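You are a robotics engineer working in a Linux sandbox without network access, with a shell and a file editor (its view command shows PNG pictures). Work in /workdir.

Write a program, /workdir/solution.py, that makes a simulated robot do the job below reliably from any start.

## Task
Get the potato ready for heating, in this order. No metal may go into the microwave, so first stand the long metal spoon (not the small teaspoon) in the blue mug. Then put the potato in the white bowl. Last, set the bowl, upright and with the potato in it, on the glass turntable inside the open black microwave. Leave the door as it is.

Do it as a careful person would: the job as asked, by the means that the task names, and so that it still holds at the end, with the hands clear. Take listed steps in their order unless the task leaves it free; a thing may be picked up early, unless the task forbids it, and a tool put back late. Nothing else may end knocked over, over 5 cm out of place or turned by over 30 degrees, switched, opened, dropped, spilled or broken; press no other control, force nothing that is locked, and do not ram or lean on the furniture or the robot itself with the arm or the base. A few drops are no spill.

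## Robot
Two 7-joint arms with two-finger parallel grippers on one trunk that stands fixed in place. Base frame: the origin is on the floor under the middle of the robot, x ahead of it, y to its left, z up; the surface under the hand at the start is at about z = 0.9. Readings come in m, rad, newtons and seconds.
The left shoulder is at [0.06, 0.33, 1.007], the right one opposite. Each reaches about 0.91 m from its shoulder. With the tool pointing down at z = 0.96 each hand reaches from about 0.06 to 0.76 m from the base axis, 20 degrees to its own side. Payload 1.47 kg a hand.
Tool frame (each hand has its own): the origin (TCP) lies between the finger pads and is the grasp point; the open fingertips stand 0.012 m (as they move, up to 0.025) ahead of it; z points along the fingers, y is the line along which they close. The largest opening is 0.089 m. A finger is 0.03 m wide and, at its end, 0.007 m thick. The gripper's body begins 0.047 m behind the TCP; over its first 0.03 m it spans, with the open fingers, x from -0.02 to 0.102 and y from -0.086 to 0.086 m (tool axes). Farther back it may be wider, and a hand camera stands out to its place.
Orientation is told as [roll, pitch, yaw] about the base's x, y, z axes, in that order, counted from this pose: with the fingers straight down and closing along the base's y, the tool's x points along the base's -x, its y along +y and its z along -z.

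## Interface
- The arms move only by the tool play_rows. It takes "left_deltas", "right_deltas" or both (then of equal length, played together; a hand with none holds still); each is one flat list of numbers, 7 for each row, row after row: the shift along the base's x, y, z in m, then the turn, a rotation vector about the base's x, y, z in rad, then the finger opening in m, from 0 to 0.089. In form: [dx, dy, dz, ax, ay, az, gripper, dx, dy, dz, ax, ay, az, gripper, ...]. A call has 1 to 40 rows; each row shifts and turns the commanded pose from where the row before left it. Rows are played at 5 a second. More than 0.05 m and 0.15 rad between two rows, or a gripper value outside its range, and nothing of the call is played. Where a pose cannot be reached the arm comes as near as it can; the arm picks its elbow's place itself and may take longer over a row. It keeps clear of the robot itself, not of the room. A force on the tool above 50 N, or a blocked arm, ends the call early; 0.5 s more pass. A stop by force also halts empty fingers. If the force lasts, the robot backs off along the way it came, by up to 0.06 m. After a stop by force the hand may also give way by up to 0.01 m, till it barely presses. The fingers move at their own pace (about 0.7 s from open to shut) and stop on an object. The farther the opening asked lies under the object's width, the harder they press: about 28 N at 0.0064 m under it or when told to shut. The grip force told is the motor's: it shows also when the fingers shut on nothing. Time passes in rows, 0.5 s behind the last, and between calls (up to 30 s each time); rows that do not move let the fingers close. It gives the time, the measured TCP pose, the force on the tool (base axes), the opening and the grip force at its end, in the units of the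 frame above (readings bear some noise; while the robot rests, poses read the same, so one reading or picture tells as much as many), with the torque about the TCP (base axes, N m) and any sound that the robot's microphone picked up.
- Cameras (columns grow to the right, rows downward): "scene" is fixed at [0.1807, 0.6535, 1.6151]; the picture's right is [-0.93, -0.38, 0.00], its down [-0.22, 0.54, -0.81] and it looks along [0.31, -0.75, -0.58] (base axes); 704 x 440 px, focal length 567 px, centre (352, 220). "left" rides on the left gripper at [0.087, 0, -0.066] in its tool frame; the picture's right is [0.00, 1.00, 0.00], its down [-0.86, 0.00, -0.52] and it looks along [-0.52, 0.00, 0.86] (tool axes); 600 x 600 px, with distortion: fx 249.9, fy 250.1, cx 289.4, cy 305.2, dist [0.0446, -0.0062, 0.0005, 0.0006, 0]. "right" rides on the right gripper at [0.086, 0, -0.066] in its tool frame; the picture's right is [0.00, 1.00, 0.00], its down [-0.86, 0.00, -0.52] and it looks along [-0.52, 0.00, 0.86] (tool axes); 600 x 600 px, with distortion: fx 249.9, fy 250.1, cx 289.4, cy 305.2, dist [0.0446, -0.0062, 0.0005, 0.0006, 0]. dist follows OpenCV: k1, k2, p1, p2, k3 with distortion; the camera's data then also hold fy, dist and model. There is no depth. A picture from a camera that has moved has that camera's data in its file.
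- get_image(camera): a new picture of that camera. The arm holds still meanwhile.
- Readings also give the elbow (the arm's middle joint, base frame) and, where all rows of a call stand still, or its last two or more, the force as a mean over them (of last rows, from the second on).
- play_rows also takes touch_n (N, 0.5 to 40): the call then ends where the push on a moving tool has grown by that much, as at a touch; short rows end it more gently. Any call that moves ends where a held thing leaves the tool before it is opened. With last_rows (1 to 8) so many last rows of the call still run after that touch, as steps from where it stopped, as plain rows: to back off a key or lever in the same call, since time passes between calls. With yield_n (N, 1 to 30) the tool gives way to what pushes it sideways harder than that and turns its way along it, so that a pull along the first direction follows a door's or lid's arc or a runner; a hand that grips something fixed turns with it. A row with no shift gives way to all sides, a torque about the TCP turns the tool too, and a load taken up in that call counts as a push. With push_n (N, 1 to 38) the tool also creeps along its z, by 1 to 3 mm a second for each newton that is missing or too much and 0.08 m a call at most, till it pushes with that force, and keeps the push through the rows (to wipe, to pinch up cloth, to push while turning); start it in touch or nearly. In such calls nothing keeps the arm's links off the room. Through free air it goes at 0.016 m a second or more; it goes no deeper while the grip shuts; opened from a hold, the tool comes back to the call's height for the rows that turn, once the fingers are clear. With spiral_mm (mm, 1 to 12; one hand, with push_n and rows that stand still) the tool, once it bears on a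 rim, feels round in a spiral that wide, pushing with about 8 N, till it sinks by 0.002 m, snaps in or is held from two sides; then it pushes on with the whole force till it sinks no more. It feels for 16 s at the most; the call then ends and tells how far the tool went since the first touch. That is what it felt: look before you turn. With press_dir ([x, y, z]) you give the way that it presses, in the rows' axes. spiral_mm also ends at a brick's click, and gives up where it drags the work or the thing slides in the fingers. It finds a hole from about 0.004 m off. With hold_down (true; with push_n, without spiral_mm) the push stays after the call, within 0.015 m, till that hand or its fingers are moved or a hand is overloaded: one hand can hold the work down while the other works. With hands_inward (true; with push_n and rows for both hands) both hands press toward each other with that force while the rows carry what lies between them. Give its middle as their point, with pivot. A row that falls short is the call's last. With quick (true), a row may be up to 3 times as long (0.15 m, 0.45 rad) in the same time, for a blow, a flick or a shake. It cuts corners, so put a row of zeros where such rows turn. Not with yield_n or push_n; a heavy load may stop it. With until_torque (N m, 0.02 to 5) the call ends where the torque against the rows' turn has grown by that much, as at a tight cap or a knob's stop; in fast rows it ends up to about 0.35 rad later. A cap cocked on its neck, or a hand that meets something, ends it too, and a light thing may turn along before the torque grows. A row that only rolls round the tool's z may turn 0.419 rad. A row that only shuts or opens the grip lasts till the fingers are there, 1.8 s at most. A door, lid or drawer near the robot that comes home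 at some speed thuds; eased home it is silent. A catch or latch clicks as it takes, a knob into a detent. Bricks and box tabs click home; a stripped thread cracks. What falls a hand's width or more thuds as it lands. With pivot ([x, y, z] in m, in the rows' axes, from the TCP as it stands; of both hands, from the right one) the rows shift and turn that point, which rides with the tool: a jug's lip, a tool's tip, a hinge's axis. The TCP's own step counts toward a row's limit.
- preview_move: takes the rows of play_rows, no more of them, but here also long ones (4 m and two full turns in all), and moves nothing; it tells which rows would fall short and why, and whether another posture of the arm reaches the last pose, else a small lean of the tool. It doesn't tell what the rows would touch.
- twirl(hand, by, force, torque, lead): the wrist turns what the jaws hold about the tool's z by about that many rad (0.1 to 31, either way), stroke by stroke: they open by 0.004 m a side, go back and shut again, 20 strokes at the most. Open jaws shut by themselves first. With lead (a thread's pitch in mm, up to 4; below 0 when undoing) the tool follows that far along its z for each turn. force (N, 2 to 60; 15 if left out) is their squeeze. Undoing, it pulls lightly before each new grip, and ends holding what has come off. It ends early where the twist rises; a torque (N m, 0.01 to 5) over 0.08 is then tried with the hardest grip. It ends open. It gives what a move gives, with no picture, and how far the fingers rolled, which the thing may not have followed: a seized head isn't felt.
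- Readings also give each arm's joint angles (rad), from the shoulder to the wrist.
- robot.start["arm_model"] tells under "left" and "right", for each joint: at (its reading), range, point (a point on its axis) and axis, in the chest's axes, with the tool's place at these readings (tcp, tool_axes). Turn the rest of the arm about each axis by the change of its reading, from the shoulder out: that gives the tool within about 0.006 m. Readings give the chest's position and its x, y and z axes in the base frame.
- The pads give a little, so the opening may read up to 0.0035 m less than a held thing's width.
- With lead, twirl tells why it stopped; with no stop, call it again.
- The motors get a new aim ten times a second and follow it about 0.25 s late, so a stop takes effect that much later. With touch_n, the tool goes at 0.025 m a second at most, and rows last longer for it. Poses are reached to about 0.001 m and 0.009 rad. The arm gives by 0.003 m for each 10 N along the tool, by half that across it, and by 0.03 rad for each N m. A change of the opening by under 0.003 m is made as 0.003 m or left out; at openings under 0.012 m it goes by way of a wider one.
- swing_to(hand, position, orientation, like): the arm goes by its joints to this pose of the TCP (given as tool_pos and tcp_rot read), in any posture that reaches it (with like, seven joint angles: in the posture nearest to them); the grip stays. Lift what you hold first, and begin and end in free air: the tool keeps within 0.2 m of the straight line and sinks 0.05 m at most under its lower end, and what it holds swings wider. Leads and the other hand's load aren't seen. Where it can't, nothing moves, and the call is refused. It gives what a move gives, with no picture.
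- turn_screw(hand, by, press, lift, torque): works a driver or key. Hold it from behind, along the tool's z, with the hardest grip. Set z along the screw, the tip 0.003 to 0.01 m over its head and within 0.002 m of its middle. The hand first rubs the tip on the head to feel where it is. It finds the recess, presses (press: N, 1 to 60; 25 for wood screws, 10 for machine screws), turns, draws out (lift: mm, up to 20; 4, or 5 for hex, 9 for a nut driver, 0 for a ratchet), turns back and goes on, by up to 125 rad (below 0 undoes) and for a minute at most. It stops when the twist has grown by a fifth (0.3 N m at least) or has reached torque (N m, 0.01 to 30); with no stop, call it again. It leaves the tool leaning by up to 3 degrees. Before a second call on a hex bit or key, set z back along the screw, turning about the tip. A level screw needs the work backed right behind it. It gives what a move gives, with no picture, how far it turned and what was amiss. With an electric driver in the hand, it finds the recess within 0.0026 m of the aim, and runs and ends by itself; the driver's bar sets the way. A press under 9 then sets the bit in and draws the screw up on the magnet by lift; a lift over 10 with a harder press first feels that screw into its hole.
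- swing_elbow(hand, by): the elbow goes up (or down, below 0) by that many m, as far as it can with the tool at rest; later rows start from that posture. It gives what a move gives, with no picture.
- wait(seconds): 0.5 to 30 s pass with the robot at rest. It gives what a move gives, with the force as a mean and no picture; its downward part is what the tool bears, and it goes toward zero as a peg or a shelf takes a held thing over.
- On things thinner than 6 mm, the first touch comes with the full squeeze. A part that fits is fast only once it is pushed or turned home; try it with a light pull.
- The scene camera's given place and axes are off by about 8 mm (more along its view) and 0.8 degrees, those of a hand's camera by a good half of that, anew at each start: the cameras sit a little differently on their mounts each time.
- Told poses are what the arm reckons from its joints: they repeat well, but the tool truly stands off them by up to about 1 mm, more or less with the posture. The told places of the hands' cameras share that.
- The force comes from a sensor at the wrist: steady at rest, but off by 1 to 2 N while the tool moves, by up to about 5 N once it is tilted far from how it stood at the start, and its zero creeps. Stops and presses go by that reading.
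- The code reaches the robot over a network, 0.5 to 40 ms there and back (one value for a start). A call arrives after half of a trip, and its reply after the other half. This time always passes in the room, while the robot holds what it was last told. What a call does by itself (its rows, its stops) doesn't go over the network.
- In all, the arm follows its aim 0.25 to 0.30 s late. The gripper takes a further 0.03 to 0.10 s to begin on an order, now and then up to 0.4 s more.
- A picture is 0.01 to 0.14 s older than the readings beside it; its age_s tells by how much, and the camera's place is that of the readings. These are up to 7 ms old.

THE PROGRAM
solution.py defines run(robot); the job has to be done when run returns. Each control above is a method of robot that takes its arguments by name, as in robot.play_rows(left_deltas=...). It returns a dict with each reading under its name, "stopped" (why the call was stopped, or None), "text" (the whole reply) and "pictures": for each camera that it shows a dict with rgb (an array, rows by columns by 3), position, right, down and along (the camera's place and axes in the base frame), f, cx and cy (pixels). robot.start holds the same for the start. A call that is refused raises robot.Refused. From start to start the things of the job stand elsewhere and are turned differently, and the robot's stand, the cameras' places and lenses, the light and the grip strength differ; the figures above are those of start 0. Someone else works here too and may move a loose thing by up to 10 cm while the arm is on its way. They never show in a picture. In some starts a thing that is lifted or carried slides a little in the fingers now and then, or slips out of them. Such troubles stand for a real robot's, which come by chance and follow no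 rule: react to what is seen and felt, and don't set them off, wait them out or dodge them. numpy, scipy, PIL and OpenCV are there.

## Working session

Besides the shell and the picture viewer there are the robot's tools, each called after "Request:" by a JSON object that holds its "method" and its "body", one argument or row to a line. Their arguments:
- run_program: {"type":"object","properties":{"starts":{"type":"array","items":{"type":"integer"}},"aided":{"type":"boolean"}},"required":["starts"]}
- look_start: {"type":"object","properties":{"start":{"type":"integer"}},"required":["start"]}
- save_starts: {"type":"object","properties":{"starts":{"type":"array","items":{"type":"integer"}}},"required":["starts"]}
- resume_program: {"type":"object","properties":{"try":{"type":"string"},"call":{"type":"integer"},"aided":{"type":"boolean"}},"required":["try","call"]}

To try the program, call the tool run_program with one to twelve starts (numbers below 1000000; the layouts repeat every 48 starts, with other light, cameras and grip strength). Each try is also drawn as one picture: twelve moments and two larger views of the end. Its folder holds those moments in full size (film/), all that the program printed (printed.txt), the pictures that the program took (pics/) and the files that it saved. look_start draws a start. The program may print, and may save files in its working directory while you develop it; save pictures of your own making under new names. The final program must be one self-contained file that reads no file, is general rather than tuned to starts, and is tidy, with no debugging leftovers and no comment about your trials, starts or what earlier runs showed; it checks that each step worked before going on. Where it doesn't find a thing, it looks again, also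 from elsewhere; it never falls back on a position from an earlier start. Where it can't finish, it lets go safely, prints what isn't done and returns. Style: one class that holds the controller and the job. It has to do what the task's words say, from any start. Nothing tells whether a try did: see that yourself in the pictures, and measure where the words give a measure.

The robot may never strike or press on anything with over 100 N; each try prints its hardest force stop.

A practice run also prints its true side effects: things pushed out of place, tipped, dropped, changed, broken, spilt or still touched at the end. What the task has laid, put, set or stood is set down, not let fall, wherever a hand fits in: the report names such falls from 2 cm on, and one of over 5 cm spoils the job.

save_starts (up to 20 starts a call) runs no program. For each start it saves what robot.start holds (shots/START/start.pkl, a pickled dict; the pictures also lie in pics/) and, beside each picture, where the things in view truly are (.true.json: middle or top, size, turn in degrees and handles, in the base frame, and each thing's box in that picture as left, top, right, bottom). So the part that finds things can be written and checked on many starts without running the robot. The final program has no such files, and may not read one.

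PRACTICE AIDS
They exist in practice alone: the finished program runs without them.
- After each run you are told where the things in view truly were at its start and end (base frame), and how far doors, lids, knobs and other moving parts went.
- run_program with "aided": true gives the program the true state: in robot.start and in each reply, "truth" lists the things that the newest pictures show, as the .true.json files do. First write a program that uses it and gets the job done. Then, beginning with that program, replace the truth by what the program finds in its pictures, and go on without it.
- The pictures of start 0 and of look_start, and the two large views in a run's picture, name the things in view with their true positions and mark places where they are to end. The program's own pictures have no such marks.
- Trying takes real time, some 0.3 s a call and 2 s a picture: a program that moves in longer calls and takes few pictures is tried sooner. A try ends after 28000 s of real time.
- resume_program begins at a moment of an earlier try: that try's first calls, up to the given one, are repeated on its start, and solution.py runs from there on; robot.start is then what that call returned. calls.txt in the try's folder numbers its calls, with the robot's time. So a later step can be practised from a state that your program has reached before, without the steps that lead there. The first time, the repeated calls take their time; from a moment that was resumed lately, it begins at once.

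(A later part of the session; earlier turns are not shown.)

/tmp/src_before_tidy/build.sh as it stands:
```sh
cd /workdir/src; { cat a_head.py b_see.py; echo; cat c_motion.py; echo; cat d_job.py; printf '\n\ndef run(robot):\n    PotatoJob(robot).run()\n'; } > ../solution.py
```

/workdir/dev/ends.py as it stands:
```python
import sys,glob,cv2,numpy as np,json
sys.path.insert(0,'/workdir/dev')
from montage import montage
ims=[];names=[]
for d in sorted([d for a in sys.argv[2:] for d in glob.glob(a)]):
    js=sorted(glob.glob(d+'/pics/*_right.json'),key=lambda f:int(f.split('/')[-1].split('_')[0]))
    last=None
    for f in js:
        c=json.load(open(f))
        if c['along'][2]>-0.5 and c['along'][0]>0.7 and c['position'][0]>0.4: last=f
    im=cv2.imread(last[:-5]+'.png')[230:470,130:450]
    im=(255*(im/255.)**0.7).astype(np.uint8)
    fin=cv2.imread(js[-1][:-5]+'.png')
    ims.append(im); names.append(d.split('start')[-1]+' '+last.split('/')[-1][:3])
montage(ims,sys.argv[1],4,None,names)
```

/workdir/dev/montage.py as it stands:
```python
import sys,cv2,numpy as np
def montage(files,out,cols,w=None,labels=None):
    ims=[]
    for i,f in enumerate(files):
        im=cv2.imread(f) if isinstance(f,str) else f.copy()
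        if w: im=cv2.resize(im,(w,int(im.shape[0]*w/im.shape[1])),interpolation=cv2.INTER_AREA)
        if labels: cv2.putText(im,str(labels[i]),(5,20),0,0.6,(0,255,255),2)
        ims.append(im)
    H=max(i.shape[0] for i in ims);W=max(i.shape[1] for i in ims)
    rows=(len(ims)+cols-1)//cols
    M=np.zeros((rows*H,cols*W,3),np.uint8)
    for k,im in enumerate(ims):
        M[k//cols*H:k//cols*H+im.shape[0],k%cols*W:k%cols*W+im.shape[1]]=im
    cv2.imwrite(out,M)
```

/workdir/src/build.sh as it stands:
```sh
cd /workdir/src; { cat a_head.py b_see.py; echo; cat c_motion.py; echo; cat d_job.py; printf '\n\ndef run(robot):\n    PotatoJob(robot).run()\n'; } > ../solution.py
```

Request:
{"method": "run_program", "body": {
  "starts": [30020,30021,30023,30024,30025,30026,30028,30029,30031,30032,30045,30047]
}}

```text
start 30020: the program ran to its end; ended at 230 s after 124 calls; force stops 0; side effects: none; picture: runs/035_start30020/film.png
truly, at the start (base frame, m): spoon middle [0.525, 0.036, 0.959], turned -81.0 degrees; mug middle [0.316, 0.177, 0.947], turned -164.0 degrees; potato middle [0.479, -0.158, 0.926], turned -157.0 degrees; cereal bowl middle [0.53, -0.02, 0.934], turned -90.0 degrees; microwave cavity top [0.923, -0.18, 0.965], turned -106.0 degrees; microwave door middle [0.661, 0.112, 1.042], turned to 100.0 degrees (shut 0.0, open 100.0); microwave wall switch middle [0.616, -0.489, 1.046], turned to 10.0 degrees (shut -10.0, open 10.0); thaw by weight key middle [0.694, -0.374, 1.101], slid to -0.0 (shut 0.0, open 0.001); thaw by time key middle [0.702, -0.343, 1.101], slid to -0.0 (shut 0.0, open 0.001); pizza key middle [0.692, -0.379, 1.081], slid to -0.0 (shut 0.0, open 0.001); baked potato key middle [0.698, -0.359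, 1.081], slid to -0.0 (shut 0.0, open 0.001); ready meal key middle [0.692, -0.379, 1.065], slid to -0.0 (shut 0.0, open 0.001); popcorn key middle [0.704, -0.339, 1.081], slid to -0.0 (shut 0.0, open 0.001); hot drink key middle [0.698, -0.359, 1.065], slid to -0.0 (shut 0.0, open 0.001); mixed vegetables key middle [0.704, -0.339, 1.065], slid to -0.0 (shut 0.0, open 0.001); ten sec key middle [0.692, -0.379, 1.046], slid to -0.0 (shut 0.0, open 0.001)
truly, at the end (base frame, m): spoon middle [0.325, 0.214, 0.988], turned -72.0 degrees; mug middle [0.316, 0.177, 0.947], turned -164.0 degrees; potato middle [0.921, -0.179, 0.999], turned 106.0 degrees; cereal bowl middle [0.92, -0.181, 0.999], turned -151.0 degrees; microwave door middle [0.661, 0.112, 1.042], turned to 100.0 degrees (shut 0.0, open 100.0)
truly, parts that move: microwave door turns from 0 (shut) to 100 (open) degrees: 100 at the start, 100 to 100 on the way, 100 at the end; microwave wall switch turns from -10 (shut) to 10 (open) degrees: 10 at the start, 10 to 10 on the way, 10 at the end; thaw by weight key slides from 0 (shut) to 1 (open) mm: -0 at the start, -0 to -0 on the way, -0 at the end; thaw by time key slides from 0 (shut) to 1 (open) mm: -0 at the start, -0 to -0 on the way, -0 at the end; pizza key slides from 0 (shut) to 1 (open) mm: -0 at the start, -0 to -0 on the way, -0 at the end; baked potato key slides from 0 (shut) to 1 (open) mm: -0 at the start, -0 to -0 on the way, -0 at the end; ready meal key slides from 0 (shut) to 1 (open) mm: -0 at the start, -0 to -0 on the way, -0 at the end; popcorn key slides from 0 (shut) to 1 (open) mm: -0 at the start, -0 to -0 on the way, -0 at the end
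Done: the spoon stands in the mug, and the bowl with the potato on the turntable.

start 30021: the program ran to its end; ended at 181 s after 103 calls; force stops 0; side effects: none; picture: runs/035_start30021/film.png
truly, at the start (base frame, m): spoon middle [0.525, -0.114, 0.959], turned -81.0 degrees; mug middle [0.312, -0.072, 0.947], turned 51.0 degrees; potato middle [0.351, -0.394, 0.926], turned 117.0 degrees; cereal bowl middle [0.53, -0.17, 0.934], turned -90.0 degrees; microwave cavity top [0.923, -0.33, 0.965], turned -106.0 degrees; microwave door middle [0.661, -0.038, 1.042], turned to 100.0 degrees (shut 0.0, open 100.0); bun top middle [0.651, 0.25, 0.95]; beef patty middle [0.651, 0.247, 0.928]; phone charger middle [0.866, -0.138, 1.186], turned -16.0 degrees; bun base middle [0.649, 0.25, 0.914]; burger plate middle [0.65, 0.25, 0.91], turned -90.0 degrees
truly, at the end (base frame, m): spoon middle [0.295, -0.058, 0.984], turned -74.0 degrees; mug middle [0.312, -0.072, 0.947], turned 51.0 degrees; potato middle [0.923, -0.327, 0.999], turned 123.0 degrees; cereal bowl middle [0.921, -0.328, 0.999], turned -134.0 degrees; microwave door middle [0.661, -0.038, 1.042], turned to 100.0 degrees (shut 0.0, open 100.0)
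truly, parts that move: microwave door turns from 0 (shut) to 100 (open) degrees: 100 at the start, 100 to 100 on the way, 100 at the end; thaw by time key slides from 0 (shut) to 1 (open) mm: -0 at the start, -0 to -0 on the way, -0 at the end; popcorn key slides from 0 (shut) to 1 (open) mm: -0 at the start, -0 to -0 on the way, -0 at the end; mixed vegetables key slides from 0 (shut) to 1 (open) mm: -0 at the start, -0 to -0 on the way, -0 at the end; ten min key slides from 0 (shut) to 1 (open) mm: -0 at the start, -0 to -0 on the way, -0 at the end; baked potato key slides from 0 (shut) to 1 (open) mm: -0 at the start, -0 to -0 on the way, -0 at the end; hot drink key slides from 0 (shut) to 1 (open) mm: -0 at the start, -0 to -0 on the way, -0 at the end; thaw by weight key slides from 0 (shut) to 1 (open) mm: -0 at the start, -0 to -0 on the way, -0 at the end
Done: the spoon stands in the mug, and the bowl with the potato on the turntable.

start 30023: the program ran to its end; ended at 187 s after 103 calls; force stops 0; side effects: none; picture: runs/035_start30023/film.png
truly, at the start (base frame, m): spoon middle [0.475, -0.164, 0.959], turned -81.0 degrees; mug middle [0.256, -0.11, 0.947], turned 160.0 degrees; potato middle [0.291, -0.39, 0.926], turned -161.0 degrees; cereal bowl middle [0.48, -0.22, 0.934], turned -90.0 degrees; microwave cavity top [0.873, -0.38, 0.965], turned -106.0 degrees; microwave door middle [0.611, -0.088, 1.042], turned to 100.0 degrees (shut 0.0, open 100.0); thaw by time key middle [0.652, -0.544, 1.101], slid to -0.0 (shut 0.0, open 0.001); popcorn key middle [0.654, -0.539, 1.081], slid to -0.0 (shut 0.0, open 0.001); mixed vegetables key middle [0.654, -0.539, 1.065], slid to -0.0 (shut 0.0, open 0.001); ten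 min key middle [0.654, -0.539, 1.046], slid to -0.0 (shut 0.0, open 0.001); cook power key middle [0.648, -0.559, 1.031], slid to -0.0 (shut 0.0, open 0.001); weight down key middle [0.652, -0.543, 1.012], slid to -0.0 (shut 0.0, open 0.001); countdown key middle [0.652, -0.543, 0.997], slid to -0.0 (shut 0.0, open 0.001); microwave wall switch middle [0.566, -0.689, 1.046], turned to 10.0 degrees (shut -10.0, open 10.0); time of day key middle [0.644, -0.574, 0.997], slid to -0.0 (shut 0.0, open 0.001); stop key middle [0.653, -0.539, 0.976], slid to -0.0 (shut 0.0, open 0.001)
truly, at the end (base frame, m): spoon middle [0.266, -0.09, 0.982], turned -74.0 degrees; mug middle [0.256, -0.11, 0.947], turned 160.0 degrees; microwave door middle [0.611, -0.088, 1.042], turned to 100.0 degrees (shut 0.0, open 100.0)
truly, parts that move: microwave door turns from 0 (shut) to 100 (open) degrees: 100 at the start, 100 to 100 on the way, 100 at the end; thaw by time key slides from 0 (shut) to 1 (open) mm: -0 at the start, -0 to -0 on the way, -0 at the end; popcorn key slides from 0 (shut) to 1 (open) mm: -0 at the start, -0 to -0 on the way, -0 at the end; mixed vegetables key slides from 0 (shut) to 1 (open) mm: -0 at the start, -0 to -0 on the way, -0 at the end; ten min key slides from 0 (shut) to 1 (open) mm: -0 at the start, -0 to -0 on the way, -0 at the end; cook power key slides from 0 (shut) to 1 (open) mm: -0 at the start, -0 to -0 on the way, -0 at the end; weight down key slides from 0 (shut) to 1 (open) mm: -0 at the start, -0 to -0 on the way, -0 at the end; countdown key slides from 0 (shut) to 1 (open) mm: -0 at the start, -0 to -0 on the way, -0 at the end
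Done: the spoon stands in the mug, and the bowl with the potato on the turntable.

start 30024: the program ran to its end; ended at 202 s after 124 calls; force stops 0; side effects: none; picture: runs/035_start30024/film.png
truly, at the start (base frame, m): spoon middle [0.475, 0.036, 0.959], turned -81.0 degrees; mug middle [0.313, 0.06, 0.947], turned 166.0 degrees; potato middle [0.308, -0.281, 0.926], turned -100.0 degrees; cereal bowl middle [0.48, -0.02, 0.934], turned -90.0 degrees; microwave cavity top [0.873, -0.18, 0.965], turned -106.0 degrees; microwave door middle [0.611, 0.112, 1.042], turned to 100.0 degrees (shut 0.0, open 100.0)
truly, at the end (base frame, m): spoon middle [0.323, 0.082, 0.983], turned -73.0 degrees; mug middle [0.313, 0.06, 0.947], turned 166.0 degrees; potato middle [0.87, -0.176, 0.999], turned -69.0 degrees; cereal bowl middle [0.871, -0.178, 0.999], turned -150.0 degrees; microwave door middle [0.611, 0.112, 1.042], turned to 100.0 degrees (shut 0.0, open 100.0)
truly, parts that move: microwave door turns from 0 (shut) to 100 (open) degrees: 100 at the start, 100 to 100 on the way, 100 at the end; thaw by time key slides from 0 (shut) to 1 (open) mm: -0 at the start, -0 to -0 on the way, -0 at the end; thaw by weight key slides from 0 (shut) to 1 (open) mm: -0 at the start, -0 to -0 on the way, -0 at the end; popcorn key slides from 0 (shut) to 1 (open) mm: -0 at the start, -0 to -0 on the way, -0 at the end; baked potato key slides from 0 (shut) to 1 (open) mm: -0 at the start, -0 to -0 on the way, -0 at the end; mixed vegetables key slides from 0 (shut) to 1 (open) mm: -0 at the start, -0 to -0 on the way, -0 at the end; pizza key slides from 0 (shut) to 1 (open) mm: -0 at the start, -0 to -0 on the way, -0 at the end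; hot drink key slides from 0 (shut) to 1 (open) mm: -0 at the start, -0 to -0 on the way, -0 at the end
Done: the spoon stands in the mug, and the bowl with the potato on the turntable.

start 30025: the program ran to its end; ended at 215 s after 132 calls; force stops 0; side effects: none; picture: runs/035_start30025/film.png
truly, at the start (base frame, m): spoon middle [0.475, -0.014, 0.959], turned -81.0 degrees; mug middle [0.341, 0.043, 0.947], turned -98.0 degrees; potato middle [0.309, -0.129, 0.926], turned 18.0 degrees; cereal bowl middle [0.48, -0.07, 0.934], turned -90.0 degrees; microwave cavity top [0.873, -0.23, 0.965], turned -106.0 degrees; microwave door middle [0.611, 0.062, 1.042], turned to 100.0 degrees (shut 0.0, open 100.0); bun top middle [0.601, 0.35, 0.95]; beef patty middle [0.601, 0.347, 0.928]; bun base middle [0.599, 0.35, 0.914]; burger plate middle [0.6, 0.35, 0.91], turned -90.0 degrees
truly, at the end (base frame, m): spoon middle [0.33, 0.086, 0.984], turned -60.0 degrees; mug middle [0.341, 0.043, 0.947], turned -98.0 degrees; potato middle [0.866, -0.228, 0.999], turned -67.0 degrees; cereal bowl middle [0.868, -0.228, 0.999], turned -148.0 degrees; microwave door middle [0.611, 0.062, 1.042], turned to 100.0 degrees (shut 0.0, open 100.0)
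truly, parts that move: microwave door turns from 0 (shut) to 100 (open) degrees: 100 at the start, 100 to 100 on the way, 100 at the end; thaw by time key slides from 0 (shut) to 1 (open) mm: -0 at the start, -0 to -0 on the way, -0 at the end; thaw by weight key slides from 0 (shut) to 1 (open) mm: -0 at the start, -0 to -0 on the way, -0 at the end; cook power key slides from 0 (shut) to 1 (open) mm: -0 at the start, -0 to -0 on the way, -0 at the end; weight down key slides from 0 (shut) to 1 (open) mm: -0 at the start, -0 to -0 on the way, -0 at the end; burger carton lid turns from 0 (shut) to 150 (open) degrees: -0 at the start, -0 to -0 on the way, -0 at the end; countdown key slides from 0 (shut) to 1 (open) mm: -0 at the start, -0 to -0 on the way, -0 at the end; weight up key slides from 0 (shut) to 1 (open) mm: -0 at the start, -0 to -0 on the way, -0 at the end
Done: the spoon stands in the mug, and the bowl with the potato on the turntable.

start 30026: the program ran to its end; ended at 199 s after 115 calls; force stops 0; side effects: none; picture: runs/035_start30026/film.png
truly, at the start (base frame, m): spoon middle [0.475, 0.036, 0.959], turned -81.0 degrees; mug middle [0.295, 0.161, 0.947], turned 47.0 degrees; potato middle [0.278, -0.071, 0.926], turned 24.0 degrees; cereal bowl middle [0.48, -0.02, 0.934], turned -90.0 degrees; microwave cavity top [0.873, -0.18, 0.965], turned -106.0 degrees; microwave door middle [0.611, 0.112, 1.042], turned to 100.0 degrees (shut 0.0, open 100.0); thaw by time key middle [0.652, -0.344, 1.101], slid to -0.0 (shut 0.0, open 0.001); thaw by weight key middle [0.643, -0.374, 1.101], slid to -0.0 (shut 0.0, open 0.001); cook power key middle [0.648, -0.359, 1.031], slid to -0.0 (shut 0.0, open 0.001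); weight down key middle [0.652, -0.343, 1.012], slid to -0.0 (shut 0.0, open 0.001); countdown key middle [0.652, -0.343, 0.997], slid to -0.0 (shut 0.0, open 0.001); weight up key middle [0.644, -0.374, 1.012], slid to -0.0 (shut 0.0, open 0.001); bun top middle [0.601, 0.4, 0.95]; time of day key middle [0.644, -0.374, 0.997], slid to -0.0 (shut 0.0, open 0.001); stop key middle [0.653, -0.339, 0.976], slid to -0.0 (shut 0.0, open 0.001); microwave wall switch middle [0.566, -0.489, 1.046], turned to 10.0 degrees (shut -10.0, open 10.0)
truly, at the end (base frame, m): spoon middle [0.276, 0.175, 0.984], turned -75.0 degrees; mug middle [0.295, 0.161, 0.947], turned 47.0 degrees; potato middle [0.868, -0.175, 0.999], turned -72.0 degrees; cereal bowl middle [0.87, -0.176, 0.999], turned -149.0 degrees; microwave door middle [0.611, 0.112, 1.042], turned to 100.0 degrees (shut 0.0, open 100.0)
truly, parts that move: microwave door turns from 0 (shut) to 100 (open) degrees: 100 at the start, 100 to 100 on the way, 100 at the end; thaw by time key slides from 0 (shut) to 1 (open) mm: -0 at the start, -0 to -0 on the way, -0 at the end; thaw by weight key slides from 0 (shut) to 1 (open) mm: -0 at the start, -0 to -0 on the way, -0 at the end; cook power key slides from 0 (shut) to 1 (open) mm: -0 at the start, -0 to -0 on the way, -0 at the end; weight down key slides from 0 (shut) to 1 (open) mm: -0 at the start, -0 to -0 on the way, -0 at the end; countdown key slides from 0 (shut) to 1 (open) mm: -0 at the start, -0 to -0 on the way, -0 at the end; weight up key slides from 0 (shut) to 1 (open) mm: -0 at the start, -0 to -0 on the way, -0 at the end; time of day key slides from 0 (shut) to 1 (open) mm: -0 at the start, -0 to -0 on the way, -0 at the end
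Done: the spoon stands in the mug, and the bowl with the potato on the turntable.

start 30028: the program ran to its end; ended at 197 s after 122 calls; force stops 0; side effects: none; picture: runs/035_start30028/film.png
truly, at the start (base frame, m): spoon middle [0.475, -0.064, 0.959], turned -81.0 degrees; mug middle [0.365, 0.052, 0.947], turned -162.0 degrees; potato middle [0.274, -0.178, 0.926], turned -61.0 degrees; cereal bowl middle [0.48, -0.12, 0.934], turned -90.0 degrees; microwave cavity top [0.873, -0.28, 0.965], turned -106.0 degrees; microwave door middle [0.611, 0.012, 1.042], turned to 100.0 degrees (shut 0.0, open 100.0); phone charger middle [0.816, -0.088, 1.186], turned -16.0 degrees; bun top middle [0.601, 0.3, 0.95]; beef patty middle [0.601, 0.297, 0.928]; brown sauce bottle flip lid middle [0.83, 0.26, 1.1], turned to -0.0 degrees (shut 0.0, open 150.0); bun base middle [0.599, 0.3, 0.914]; burger plate middle [0.6, 0.3, 0.91], turned -90.0 degrees; wallet flap middle [0.878, -0.165, 1.186], turned to -0.0 degrees (shut 0.0, open 175.0); wallet middle [0.878, -0.165, 1.178], turned -105.0 degrees; sheet of kitchen paper middle [0.81, 0.115, 0.9], its own corners [[0.705, 0.215, 0.9], [0.705, 0.015, 0.9], [0.915, 0.015, 0.9], [0.915, 0.215, 0.9]], 100% lying open; tissue pack middle [0.828, -0.252, 1.185], turned -105.0 degrees
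truly, at the end (base frame, m): spoon middle [0.374, 0.032, 0.982], turned 74.0 degrees; mug middle [0.365, 0.052, 0.947], turned -162.0 degrees; cereal bowl middle [0.869, -0.278, 0.999], turned -150.0 degrees; microwave door middle [0.611, 0.012, 1.042], turned to 100.0 degrees (shut 0.0, open 100.0)
truly, parts that move: microwave door turns from 0 (shut) to 100 (open) degrees: 100 at the start, 100 to 100 on the way, 100 at the end; brown sauce bottle flip lid turns from 0 (shut) to 150 (open) degrees: -0 at the start, -0 to -0 on the way, -0 at the end; wallet flap turns from 0 (shut) to 175 (open) degrees: -0 at the start, -0 to -0 on the way, -0 at the end; thaw by time key slides from 0 (shut) to 1 (open) mm: -0 at the start, -0 to -0 on the way, -0 at the end; thaw by weight key slides from 0 (shut) to 1 (open) mm: -0 at the start, -0 to -0 on the way, -0 at the end; ten min key slides from 0 (shut) to 1 (open) mm: -0 at the start, -0 to -0 on the way, -0 at the end; one min key slides from 0 (shut) to 1 (open) mm: -0 at the start, -0 to -0 on the way, -0 at the end; cook power key slides from 0 (shut) to 1 (open) mm: -0 at the start, -0 to -0 on the way, -0 at the end
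Done: the spoon stands in the mug, and the bowl with the potato on the turntable.

start 30029: the program ran to its end; ended at 207 s after 119 calls; force stops 0; side effects: none; picture: runs/035_start30029/film.png
truly, at the start (base frame, m): spoon middle [0.475, 0.036, 0.959], turned -81.0 degrees; mug middle [0.278, 0.166, 0.947], turned -137.0 degrees; potato middle [0.328, -0.126, 0.926], turned 71.0 degrees; cereal bowl middle [0.48, -0.02, 0.934], turned -90.0 degrees; microwave cavity top [0.873, -0.18, 0.965], turned -106.0 degrees; microwave door middle [0.611, 0.112, 1.042], turned to 100.0 degrees (shut 0.0, open 100.0); microwave wall switch middle [0.566, -0.489, 1.046], turned to 10.0 degrees (shut -10.0, open 10.0); thaw by weight key middle [0.644, -0.374, 1.101], slid to -0.0 (shut 0.0, open 0.001); thaw by time key middle [0.652, -0.343, 1.101], slid to -0.0 (shut 0.0, open 0.001); pizza key middle [0.642, -0.379, 1.081], slid to -0.0 (shut 0.0, open 0.001); baked potato key middle [0.648, -0.359, 1.081], slid to -0.0 (shut 0.0, open 0.001); ready meal key middle [0.642, -0.379, 1.065], slid to -0.0 (shut 0.0, open 0.001); popcorn key middle [0.654, -0.339, 1.081], slid to -0.0 (shut 0.0, open 0.001); hot drink key middle [0.648, -0.359, 1.065], slid to -0.0 (shut 0.0, open 0.001); mixed vegetables key middle [0.654, -0.339, 1.065], slid to -0.0 (shut 0.0, open 0.001); ten sec key middle [0.642, -0.379, 1.046], slid to -0.0 (shut 0.0, open 0.001)
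truly, at the end (base frame, m): spoon middle [0.27, 0.194, 0.982], turned -42.0 degrees; mug middle [0.278, 0.166, 0.947], turned -137.0 degrees; potato middle [0.868, -0.177, 0.999], turned -72.0 degrees; cereal bowl middle [0.871, -0.178, 0.999], turned -150.0 degrees; microwave door middle [0.611, 0.112, 1.042], turned to 100.0 degrees (shut 0.0, open 100.0)
truly, parts that move: microwave door turns from 0 (shut) to 100 (open) degrees: 100 at the start, 100 to 100 on the way, 100 at the end; microwave wall switch turns from -10 (shut) to 10 (open) degrees: 10 at the start, 10 to 10 on the way, 10 at the end; thaw by weight key slides from 0 (shut) to 1 (open) mm: -0 at the start, -0 to -0 on the way, -0 at the end; thaw by time key slides from 0 (shut) to 1 (open) mm: -0 at the start, -0 to -0 on the way, -0 at the end; pizza key slides from 0 (shut) to 1 (open) mm: -0 at the start, -0 to -0 on the way, -0 at the end; baked potato key slides from 0 (shut) to 1 (open) mm: -0 at the start, -0 to -0 on the way, -0 at the end; ready meal key slides from 0 (shut) to 1 (open) mm: -0 at the start, -0 to -0 on the way, -0 at the end; popcorn key slides from 0 (shut) to 1 (open) mm: -0 at the start, -0 to -0 on the way, -0 at the end
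Done: the spoon stands in the mug, and the bowl with the potato on the turntable.

start 30031: the program ran to its end; ended at 187 s after 105 calls; force stops 0; side effects: none; picture: runs/035_start30031/film.png
truly, at the start (base frame, m): spoon middle [0.525, -0.064, 0.959], turned -81.0 degrees; mug middle [0.303, -0.037, 0.947], turned 173.0 degrees; potato middle [0.418, -0.368, 0.926], turned -5.0 degrees; cereal bowl middle [0.53, -0.12, 0.934], turned -90.0 degrees; microwave cavity top [0.923, -0.28, 0.965], turned -106.0 degrees; microwave door middle [0.661, 0.012, 1.042], turned to 100.0 degrees (shut 0.0, open 100.0)
truly, at the end (base frame, m): spoon middle [0.315, -0.012, 0.983], turned -74.0 degrees; mug middle [0.303, -0.037, 0.947], turned 173.0 degrees; cereal bowl middle [0.919, -0.279, 0.999], turned -150.0 degrees; microwave door middle [0.661, 0.012, 1.042], turned to 100.0 degrees (shut 0.0, open 100.0)
truly, parts that move: microwave door turns from 0 (shut) to 100 (open) degrees: 100 at the start, 100 to 100 on the way, 100 at the end; thaw by time key slides from 0 (shut) to 1 (open) mm: -0 at the start, -0 to -0 on the way, -0 at the end; mixed vegetables key slides from 0 (shut) to 1 (open) mm: -0 at the start, -0 to -0 on the way, -0 at the end; thaw by weight key slides from 0 (shut) to 1 (open) mm: -0 at the start, -0 to -0 on the way, -0 at the end; ten min key slides from 0 (shut) to 1 (open) mm: -0 at the start, -0 to -0 on the way, -0 at the end; popcorn key slides from 0 (shut) to 1 (open) mm: -0 at the start, -0 to -0 on the way, -0 at the end; baked potato key slides from 0 (shut) to 1 (open) mm: -0 at the start, -0 to -0 on the way, -0 at the end; hot drink key slides from 0 (shut) to 1 (open) mm: -0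 at the start, -0 to -0 on the way, -0 at the end
Done: the spoon stands in the mug, and the bowl with the potato on the turntable.

start 30032: the program ran to its end; ended at 192 s after 112 calls; force stops 0; side effects: none; picture: runs/035_start30032/film.png
truly, at the start (base frame, m): spoon middle [0.525, -0.064, 0.959], turned -81.0 degrees; mug middle [0.301, 0.039, 0.947], turned -7.0 degrees; potato middle [0.416, -0.357, 0.926], turned -161.0 degrees; cereal bowl middle [0.53, -0.12, 0.934], turned -90.0 degrees; microwave cavity top [0.923, -0.28, 0.965], turned -106.0 degrees; microwave door middle [0.661, 0.012, 1.042], turned to 100.0 degrees (shut 0.0, open 100.0)
truly, at the end (base frame, m): spoon middle [0.278, 0.067, 0.983], turned -74.0 degrees; mug middle [0.301, 0.039, 0.947], turned -7.0 degrees; potato middle [0.924, -0.277, 0.999], turned 127.0 degrees; cereal bowl middle [0.921, -0.278, 0.999], turned -132.0 degrees; microwave door middle [0.661, 0.012, 1.042], turned to 100.0 degrees (shut 0.0, open 100.0)
truly, parts that move: microwave door turns from 0 (shut) to 100 (open) degrees: 100 at the start, 100 to 100 on the way, 100 at the end; thaw by time key slides from 0 (shut) to 1 (open) mm: -0 at the start, -0 to -0 on the way, -0 at the end; popcorn key slides from 0 (shut) to 1 (open) mm: -0 at the start, -0 to -0 on the way, -0 at the end; mixed vegetables key slides from 0 (shut) to 1 (open) mm: -0 at the start, -0 to -0 on the way, -0 at the end; thaw by weight key slides from 0 (shut) to 1 (open) mm: -0 at the start, -0 to -0 on the way, -0 at the end; baked potato key slides from 0 (shut) to 1 (open) mm: -0 at the start, -0 to -0 on the way, -0 at the end; ten min key slides from 0 (shut) to 1 (open) mm: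 -0 at the start, -0 to -0 on the way, -0 at the end; hot drink key slides from 0 (shut) to 1 (open) mm: -0 at the start, -0 to -0 on the way, -0 at the end
Done: the spoon stands in the mug, and the bowl with the potato on the turntable.

start 30045: the program ran to its end; ended at 181 s after 97 calls; force stops 0; side effects: none; picture: runs/035_start30045/film.png
truly, at the start (base frame, m): spoon middle [0.525, 0.036, 0.959], turned -81.0 degrees; mug middle [0.33, 0.065, 0.947], turned 37.0 degrees; potato middle [0.297, -0.219, 0.926], turned 170.0 degrees; cereal bowl middle [0.53, -0.02, 0.934], turned -90.0 degrees; microwave cavity top [0.923, -0.18, 0.965], turned -106.0 degrees; microwave door middle [0.661, 0.112, 1.042], turned to 100.0 degrees (shut 0.0, open 100.0); thaw by time key middle [0.702, -0.344, 1.101], slid to -0.0 (shut 0.0, open 0.001); thaw by weight key middle [0.693, -0.374, 1.101], slid to -0.0 (shut 0.0, open 0.001); popcorn key middle [0.704, -0.339, 1.081], slid to -0.0 (shut 0.0, open 0.001); baked potato key middle [0.698, -0.359, 1.081], slid to -0.0 (shut 0.0, open 0.001); mixed vegetables key middle [0.704, -0.339, 1.065], slid to -0.0 (shut 0.0, open 0.001); pizza key middle [0.692, -0.379, 1.081], slid to -0.0 (shut 0.0, open 0.001); hot drink key middle [0.698, -0.359, 1.065], slid to -0.0 (shut 0.0, open 0.001); ready meal key middle [0.692, -0.379, 1.065], slid to -0.0 (shut 0.0, open 0.001); ten min key middle [0.704, -0.339, 1.046], slid to -0.0 (shut 0.0, open 0.001); one min key middle [0.698, -0.359, 1.046], slid to -0.0 (shut 0.0, open 0.001)
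truly, at the end (base frame, m): spoon middle [0.308, 0.082, 0.984], turned -75.0 degrees; mug middle [0.33, 0.065, 0.947], turned 37.0 degrees; potato middle [0.919, -0.176, 0.999], turned 110.0 degrees; cereal bowl middle [0.919, -0.178, 0.999], turned -149.0 degrees; microwave door middle [0.661, 0.112, 1.042], turned to 100.0 degrees (shut 0.0, open 100.0)
truly, parts that move: microwave door turns from 0 (shut) to 100 (open) degrees: 100 at the start, 100 to 100 on the way, 100 at the end; thaw by time key slides from 0 (shut) to 1 (open) mm: -0 at the start, -0 to -0 on the way, -0 at the end; thaw by weight key slides from 0 (shut) to 1 (open) mm: -0 at the start, -0 to -0 on the way, -0 at the end; popcorn key slides from 0 (shut) to 1 (open) mm: -0 at the start, -0 to -0 on the way, -0 at the end; baked potato key slides from 0 (shut) to 1 (open) mm: -0 at the start, -0 to -0 on the way, -0 at the end; mixed vegetables key slides from 0 (shut) to 1 (open) mm: -0 at the start, -0 to -0 on the way, -0 at the end; pizza key slides from 0 (shut) to 1 (open) mm: -0 at the start, -0 to -0 on the way, -0 at the end; hot drink key slides from 0 (shut) to 1 (open) mm: -0 at the start, -0 to -0 on the way, -0 at the end
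Done: the spoon stands in the mug, and the bowl with the potato on the turntable.

start 30047: the program ran to its end; ended at 193 s after 112 calls; force stops 0; side effects: none; picture: runs/035_start30047/film.png
truly, at the start (base frame, m): spoon middle [0.525, -0.014, 0.959], turned -81.0 degrees; mug middle [0.342, 0.043, 0.947], turned -74.0 degrees; potato middle [0.344, -0.155, 0.926], turned -147.0 degrees; cereal bowl middle [0.53, -0.07, 0.934], turned -90.0 degrees; microwave cavity top [0.923, -0.23, 0.965], turned -106.0 degrees; microwave door middle [0.661, 0.062, 1.042], turned to 100.0 degrees (shut 0.0, open 100.0); thaw by time key middle [0.702, -0.394, 1.101], slid to -0.0 (shut 0.0, open 0.001); popcorn key middle [0.704, -0.389, 1.081], slid to -0.0 (shut 0.0, open 0.001); thaw by weight key middle [0.693, -0.424, 1.101], slid to -0.0 (shut 0.0, open 0.001); baked potato key middle [0.698, -0.409, 1.081], slid to -0.0 (shut 0.0, open 0.001); mixed vegetables key middle [0.704, -0.389, 1.065], slid to -0.0 (shut 0.0, open 0.001); pizza key middle [0.692, -0.429, 1.081], slid to -0.0 (shut 0.0, open 0.001); hot drink key middle [0.698, -0.409, 1.065], slid to -0.0 (shut 0.0, open 0.001)
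truly, at the end (base frame, m): spoon middle [0.331, 0.086, 0.982], turned -75.0 degrees; mug middle [0.342, 0.043, 0.947], turned -74.0 degrees; potato middle [0.919, -0.226, 0.999], turned 110.0 degrees; cereal bowl middle [0.919, -0.228, 0.999], turned -149.0 degrees; microwave door middle [0.661, 0.062, 1.042], turned to 100.0 degrees (shut 0.0, open 100.0)
truly, parts that move: microwave door turns from 0 (shut) to 100 (open) degrees: 100 at the start, 100 to 100 on the way, 100 at the end; thaw by time key slides from 0 (shut) to 1 (open) mm: -0 at the start, -0 to -0 on the way, -0 at the end; popcorn key slides from 0 (shut) to 1 (open) mm: -0 at the start, -0 to -0 on the way, -0 at the end; thaw by weight key slides from 0 (shut) to 1 (open) mm: -0 at the start, -0 to -0 on the way, -0 at the end; baked potato key slides from 0 (shut) to 1 (open) mm: -0 at the start, -0 to -0 on the way, -0 at the end; mixed vegetables key slides from 0 (shut) to 1 (open) mm: -0 at the start, -0 to -0 on the way, -0 at the end; pizza key slides from 0 (shut) to 1 (open) mm: -0 at the start, -0 to -0 on the way, -0 at the end; hot drink key slides from 0 (shut) to 1 (open) mm: -0 at the start, -0 to -0 on the way, -0 at the end
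Done: the spoon stands in the mug, and the bowl with the potato on the turntable.
```

```bash
cd /workdir; python3 dev/ends.py /tmp/e.png 'runs/035_*'; grep -l . runs/03[45]_*/printed.txt | xargs cat | sort | uniq -c; for d in runs/01[89]_* runs/020_* runs/025_*; do grep "TRUTH spoon" $d/log.txt | tail -1 | grep -q 1.152 && echo $d && tail -3 $d/log.txt; done; cat src/x_trouble.py dev/trouble.py
```

```text
     24 Done: the spoon stands in the mug, and the bowl with the potato on the turntable.
runs/018_start5
 631.8 release spoon p=[0.5075, 0.074, 0.9833] F=[0.5, 0.4, -0.1] o=0.012
 633.9 STEP back_off
 637.6 END cpu 135


class Trouble(Dev):
    """kind: (what, name, amount)"""
    def __init__(self, robot, kinds):
        Dev.__init__(self, robot)
        import os
        self.kinds = list(kinds); self.way = 0; self.blind = 0
        self.note('TROUBLE', kinds, os.getcwd())
        print('TROUBLE', kinds)

    def grip(self, name, *a):
        Dev.grip(self, name, *a); self.way = 0

    def play(self, hand, rows, **options):
        k = self.kinds[0] if self.kinds else None
        if k and k[0] == 'drop' and hand == 'right' and self.held and self.held.name == k[1]:
            ways = self.way + np.cumsum(norm(np.array(rows)[:, :3]))
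            if ways[-1] > k[2]:
                n = int(np.argmax(ways > k[2])) + 1; self.kinds.pop(0)
                r = self.robot.play_rows(right_deltas=np.ravel(rows[:n]).tolist(), **options)
                self.note('INJECT drop at', r['right_tool_pos'])
                self.robot.play_rows(right_deltas=[0] * 6 + [min(WIDE, self.held.width + (0.05 if k[1] == 'bowl' else 0.03))] + [0] * 6 + [min(WIDE, self.held.width + (0.05 if k[1] == 'bowl' else 0.03))])
                if k[1] == 'bowl': self.robot.play_rows(right_deltas=[0, 0, 0.02, 0, 0, 0, 0.06, 0, 0, 0.02, 0, 0, 0, 0.06])
                return self.take(self.robot.play_rows(right_deltas=([0] * 6 + [0.0]) * 2))
            self.way = ways[-1]
        return Dev.play(self, hand, rows, **options)

    def close_in(self, planner, name):
        k = self.kinds[0] if self.kinds else None
        if k and k[0] in ('moved', 'late') and k[1] == planner.__name__.split('_')[0]:
            self.kinds.pop(0); shift = np.array([*k[2], 0.0])
            names = {'spoon': ['bowl', 'spoon'], 'mug': ['mug'], 'potato': ['potato'], 'laying': ['bowl'], 'bowl': ['bowl', 'potato']}[k[1]]
            for n in names: self.at[n] = self.at[n][0] + shift, self.at[n][1]
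            self.sightings = None
            self.note('INJECT shift', names, shift); self.blind = k[0] == 'late'
        return Dev.close_in(self, planner, name)

    def watch(self, wanted):
        if self.blind:
            self.blind = 0; return 0.0
        return Dev.watch(self, wanted)


def run(robot):
    import os
    key = round(robot.start['right_tool_pos'][0], 4)
    n = int(open('/workdir/dev/next.txt').read()) if False else None
    job = Trouble(robot, PLAN[int(abs(robot.start['right_tool_pos'][0] * 1e4 + robot.start['right_tool_pos'][1] * 1e4) + 0.5) % len(PLAN)] if not isinstance(PLAN, dict) else PLAN[min(PLAN, key=lambda k: norm(np.array(k) - robot.start['right_tool_pos']))])
    try:
        job.run()
    except Exception:
        import traceback
        traceback.print_exc(file=LOG); print(traceback.format_exc()[-400:])
    job.note('END cpu', round(_time.process_time()))
# usage: trouble.py "{start: [kinds]}"  (starts must be in shots/)
import sys,pickle
plan=eval(sys.argv[1]); src=''.join(open(f'/workdir/src/{n}.py').read() for n in ('a_head','b_see','c_motion','d_job','x_dev','x_trouble'))
P={tuple(pickle.load(open(f'/workdir/shots/{s}/start.pkl','rb'))['right_tool_pos']):k for s,k in plan.items()}
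assert len(P)==len(plan)
open('/workdir/solution.py','w').write(src+'\nPLAN = '+repr(P)+'\n'); print(list(plan))
```

View /tmp/e.png

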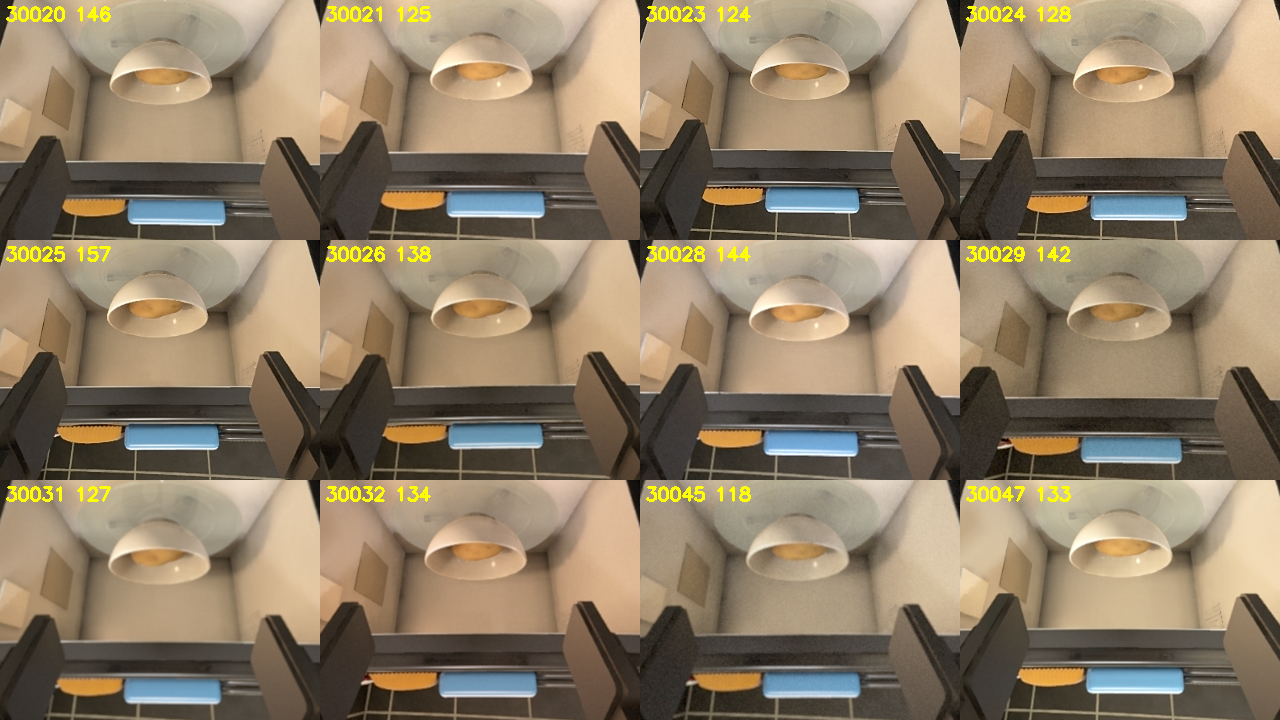

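```bash
cd /workdir; python3 dev/trouble.py "{43:[('drop','spoon',0.03),('moved','potato',(0.0,0.07))],44:[('moved','mug',(-0.05,0.05)),('drop','potato',0.05)],1:[('drop','bowl',0.06)]}"
```

```text
[43, 44, 1]
```

Request:
{"method": "run_program", "body": {
  "starts": [43,44,1],
  "aided": true
}}

```text
start 43: the program ran to its end; ended at 275 s after 144 calls; force stops 0; side effects: none; picture: runs/036_start43/film.png
truly, at the start (base frame, m): spoon middle [0.475, 0.036, 0.959], turned -81.0 degrees; mug middle [0.296, 0.112, 0.947], turned 66.0 degrees; potato middle [0.288, -0.088, 0.926], turned -138.0 degrees; cereal bowl middle [0.48, -0.02, 0.934], turned -90.0 degrees; microwave cavity top [0.873, -0.18, 0.965], turned -106.0 degrees; microwave door middle [0.611, 0.112, 1.042], turned to 100.0 degrees (shut 0.0, open 100.0); thaw by time key middle [0.652, -0.343, 1.101], slid to -0.0 (shut 0.0, open 0.001); thaw by weight key middle [0.644, -0.374, 1.101], slid to -0.0 (shut 0.0, open 0.001); popcorn key middle [0.654, -0.339, 1.081], slid to -0.0 (shut 0.0, open 0.001); baked potato key middle [0.648, -0.359, 1.081], slid to -0.0 (shut 0.0, open 0.001); mixed vegetables key middle [0.654, -0.339, 1.065], slid to -0.0 (shut 0.0, open 0.001); hot drink key middle [0.648, -0.359, 1.065], slid to -0.0 (shut 0.0, open 0.001); ten min key middle [0.654, -0.338, 1.046], slid to -0.0 (shut 0.0, open 0.001); one min key middle [0.648, -0.359, 1.046], slid to -0.0 (shut 0.0, open 0.001); ten sec key middle [0.642, -0.379, 1.046], slid to -0.0 (shut 0.0, open 0.001); cook power key middle [0.648, -0.359, 1.031], slid to -0.0 (shut 0.0, open 0.001)
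truly, at the end (base frame, m): spoon middle [0.282, 0.123, 0.984], turned -75.0 degrees; mug middle [0.296, 0.112, 0.947], turned 66.0 degrees; potato middle [0.87, -0.178, 0.999], turned 110.0 degrees; cereal bowl middle [0.869, -0.177, 0.999], turned -149.0 degrees; microwave door middle [0.611, 0.112, 1.042], turned to 100.0 degrees (shut 0.0, open 100.0)
truly, parts that move: microwave door turns from 0 (shut) to 100 (open) degrees: 100 at the start, 100 to 100 on the way, 100 at the end; thaw by time key slides from 0 (shut) to 1 (open) mm: -0 at the start, -0 to -0 on the way, -0 at the end; thaw by weight key slides from 0 (shut) to 1 (open) mm: -0 at the start, -0 to -0 on the way, -0 at the end; popcorn key slides from 0 (shut) to 1 (open) mm: -0 at the start, -0 to -0 on the way, -0 at the end; baked potato key slides from 0 (shut) to 1 (open) mm: -0 at the start, -0 to -0 on the way, -0 at the end; mixed vegetables key slides from 0 (shut) to 1 (open) mm: -0 at the start, -0 to -0 on the way, -0 at the end; hot drink key slides from 0 (shut) to 1 (open) mm: -0 at the start, -0 to -0 on the way, -0 at the end; ten min key slides from 0 (shut) to 1 (open) mm: -0 at the start, -0 to -0 on the way, -0 at the end
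TROUBLE [('drop', 'spoon', 0.03), ('moved', 'potato', (0.0, 0.07))]
Setback stand_spoon the spoon has slipped out of the fingers
Done: the spoon stands in the mug, and the bowl with the potato on the turntable.

start 44: the program ran to its end; ended at 265 s after 129 calls; force stops 0; side effects: none; picture: runs/036_start44/film.png
truly, at the start (base frame, m): spoon middle [0.475, 0.036, 0.959], turned -81.0 degrees; mug middle [0.243, 0.13, 0.947], turned 103.0 degrees; potato middle [0.27, -0.109, 0.926], turned -110.0 degrees; cereal bowl middle [0.48, -0.02, 0.934], turned -90.0 degrees; microwave cavity top [0.873, -0.18, 0.965], turned -106.0 degrees; microwave door middle [0.611, 0.112, 1.042], turned to 100.0 degrees (shut 0.0, open 100.0); bun top middle [0.601, 0.4, 0.95]
truly, at the end (base frame, m): spoon middle [0.24, 0.139, 0.982], turned -75.0 degrees; mug middle [0.243, 0.13, 0.947], turned 103.0 degrees; potato middle [0.872, -0.178, 0.999], turned 125.0 degrees; cereal bowl middle [0.871, -0.179, 0.999], turned -134.0 degrees; microwave door middle [0.611, 0.112, 1.042], turned to 100.0 degrees (shut 0.0, open 100.0)
truly, parts that move: microwave door turns from 0 (shut) to 100 (open) degrees: 100 at the start, 100 to 100 on the way, 100 at the end; thaw by time key slides from 0 (shut) to 1 (open) mm: -0 at the start, -0 to -0 on the way, -0 at the end; thaw by weight key slides from 0 (shut) to 1 (open) mm: -0 at the start, -0 to -0 on the way, -0 at the end; popcorn key slides from 0 (shut) to 1 (open) mm: -0 at the start, -0 to -0 on the way, -0 at the end; mixed vegetables key slides from 0 (shut) to 1 (open) mm: -0 at the start, -0 to -0 on the way, -0 at the end; burger carton lid turns from 0 (shut) to 150 (open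) degrees: -0 at the start, -0 to -0 on the way, -0 at the end; ten min key slides from 0 (shut) to 1 (open) mm: -0 at the start, -0 to -0 on the way, -0 at the end; cook power key slides from 0 (shut) to 1 (open) mm: -0 at the start, -0 to -0 on the way, -0 at the end
TROUBLE [('moved', 'mug', (-0.05, 0.05)), ('drop', 'potato', 0.05)]
Setback fill_bowl the potato has slipped out of the fingers
Done: the spoon stands in the mug, and the bowl with the potato on the turntable.

start 1: the program ran to its end; ended at 283 s after 142 calls; force stops 0; side effects: none; picture: runs/036_start1/film.png
truly, at the start (base frame, m): spoon middle [0.525, -0.014, 0.959], turned -81.0 degrees; mug middle [0.301, -0.036, 0.947], turned -132.0 degrees; potato middle [0.282, 0.102, 0.926], turned -85.0 degrees; cereal bowl middle [0.53, -0.07, 0.934], turned -90.0 degrees; microwave cavity top [0.923, -0.23, 0.965], turned -106.0 degrees; microwave door middle [0.661, 0.062, 1.042], turned to 100.0 degrees (shut 0.0, open 100.0); bun top middle [0.651, 0.35, 0.95]; beef patty middle [0.651, 0.347, 0.928]
truly, at the end (base frame, m): spoon middle [0.287, -0.015, 0.983], turned -16.0 degrees; mug middle [0.301, -0.036, 0.947], turned -132.0 degrees; potato middle [0.923, -0.226, 0.999], turned 126.0 degrees; cereal bowl middle [0.92, -0.228, 0.999], turned -132.0 degrees; microwave door middle [0.661, 0.062, 1.042], turned to 100.0 degrees (shut 0.0, open 100.0)
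truly, parts that move: microwave door turns from 0 (shut) to 100 (open) degrees: 100 at the start, 100 to 100 on the way, 100 at the end; thaw by time key slides from 0 (shut) to 1 (open) mm: -0 at the start, -0 to -0 on the way, -0 at the end; thaw by weight key slides from 0 (shut) to 1 (open) mm: -0 at the start, -0 to -0 on the way, -0 at the end; ten min key slides from 0 (shut) to 1 (open) mm: -0 at the start, -0 to -0 on the way, -0 at the end; ready meal key slides from 0 (shut) to 1 (open) mm: -0 at the start, -0 to -0 on the way, -0 at the end; one min key slides from 0 (shut) to 1 (open) mm: -0 at the start, -0 to -0 on the way, -0 at the end; ten sec key slides from 0 (shut) to 1 (open) mm: -0 at the start, -0 to -0 on the way, -0 at the end; cook power key slides from 0 (shut) to 1 (open) mm: -0 at the start, -0 to -0 on the way, -0 at the end
TROUBLE [('drop', 'bowl', 0.06)]
Setback load_oven the bowl has slipped out of the fingers
Done: the spoon stands in the mug, and the bowl with the potato on the turntable.
```

```bash
cd /workdir; sh src/build.sh; cmp solution.py dev/solution_clean_v2.py && cmp solution.py runs/035_start30047/solution.py && echo identical; grep -nE "open\(|pickle|truth|\.json|imread|imwrite|import " solution.py; grep -n "print(" solution.py; grep -nE "#" solution.py | grep -v -- '-----' | cut -c1-130
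```

```text
identical
6:import itertools
7:from types import SimpleNamespace as Record
9:import cv2
10:import numpy as np
11:from scipy import ndimage, optimize
12:from scipy.spatial.transform import Rotation
1482:            print(f"Setback: {setback}")
1498:            print("Not done: " + "; ".join(self.lacks()) + ".")
1500:            print("Done: the spoon stands in the mug, and the bowl with the potato on the turntable.")
18:ROUNDS = 14  # of looking and doing a step, at the most
20:# The things, in m. Profiles are (radius, height); the spoon's is (way from the tip, half width, height).
31:SPOON_TIP, SPOON_END = np.array([-0.15, 0, 0]), np.array([0.039, 0, 0])  # from where it is gripped
32:SPOON_OPENING = 0.032  # of the fingers, as they come down on its handle
34:# Ways for the spoon to lean in the mug: to which side of the hand's heading, how far, and the drawback.
38:# The hand at the bowl's rim: the fingers' pitch and outward lean, the TCP out from and above the bowl's foot,
39:# the opening, and the hand's heading in the microwave, where the low ceiling leaves little choice.
42:# The bowl is carried so high over the counter, to a place so far before the turntable's middle.
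44:CENTRED = 0.012  # how far off the turntable's middle it may end
46:# How far a hand's camera may sit off its told place and axes.
49:# The microwave in its own frame: origin under the turntable's middle, x inward, y to the left.
55:# Capsules round the right arm's links, all joints at zero, from the shoulder: joint, ends, radius.
333:    cast = np.median(tint, axis=(0, 1)) * np.clip((5.6 - light[..., None]) / 0.45, 0, 1)  # highlights lose the cast
603:        self.at = {}  # the poses of the things, as last seen
604:        self.handle = 0  # the heading of the mug's handle
605:        self.spoon_in = None  # "bowl", "mug" or "counter"
606:        self.bowl_left = False  # whether the bowl has been carried up to the microwave
607:        self.held = None  # what the right hand holds
608:        self.sightings = []  # fits from which the cameras' mounts are worked out, until something is touched
1106:        if placed(SPOON_TIP, self.held.first_pose)[0] < 0:  # its head is behind the fingers, out of sight
```

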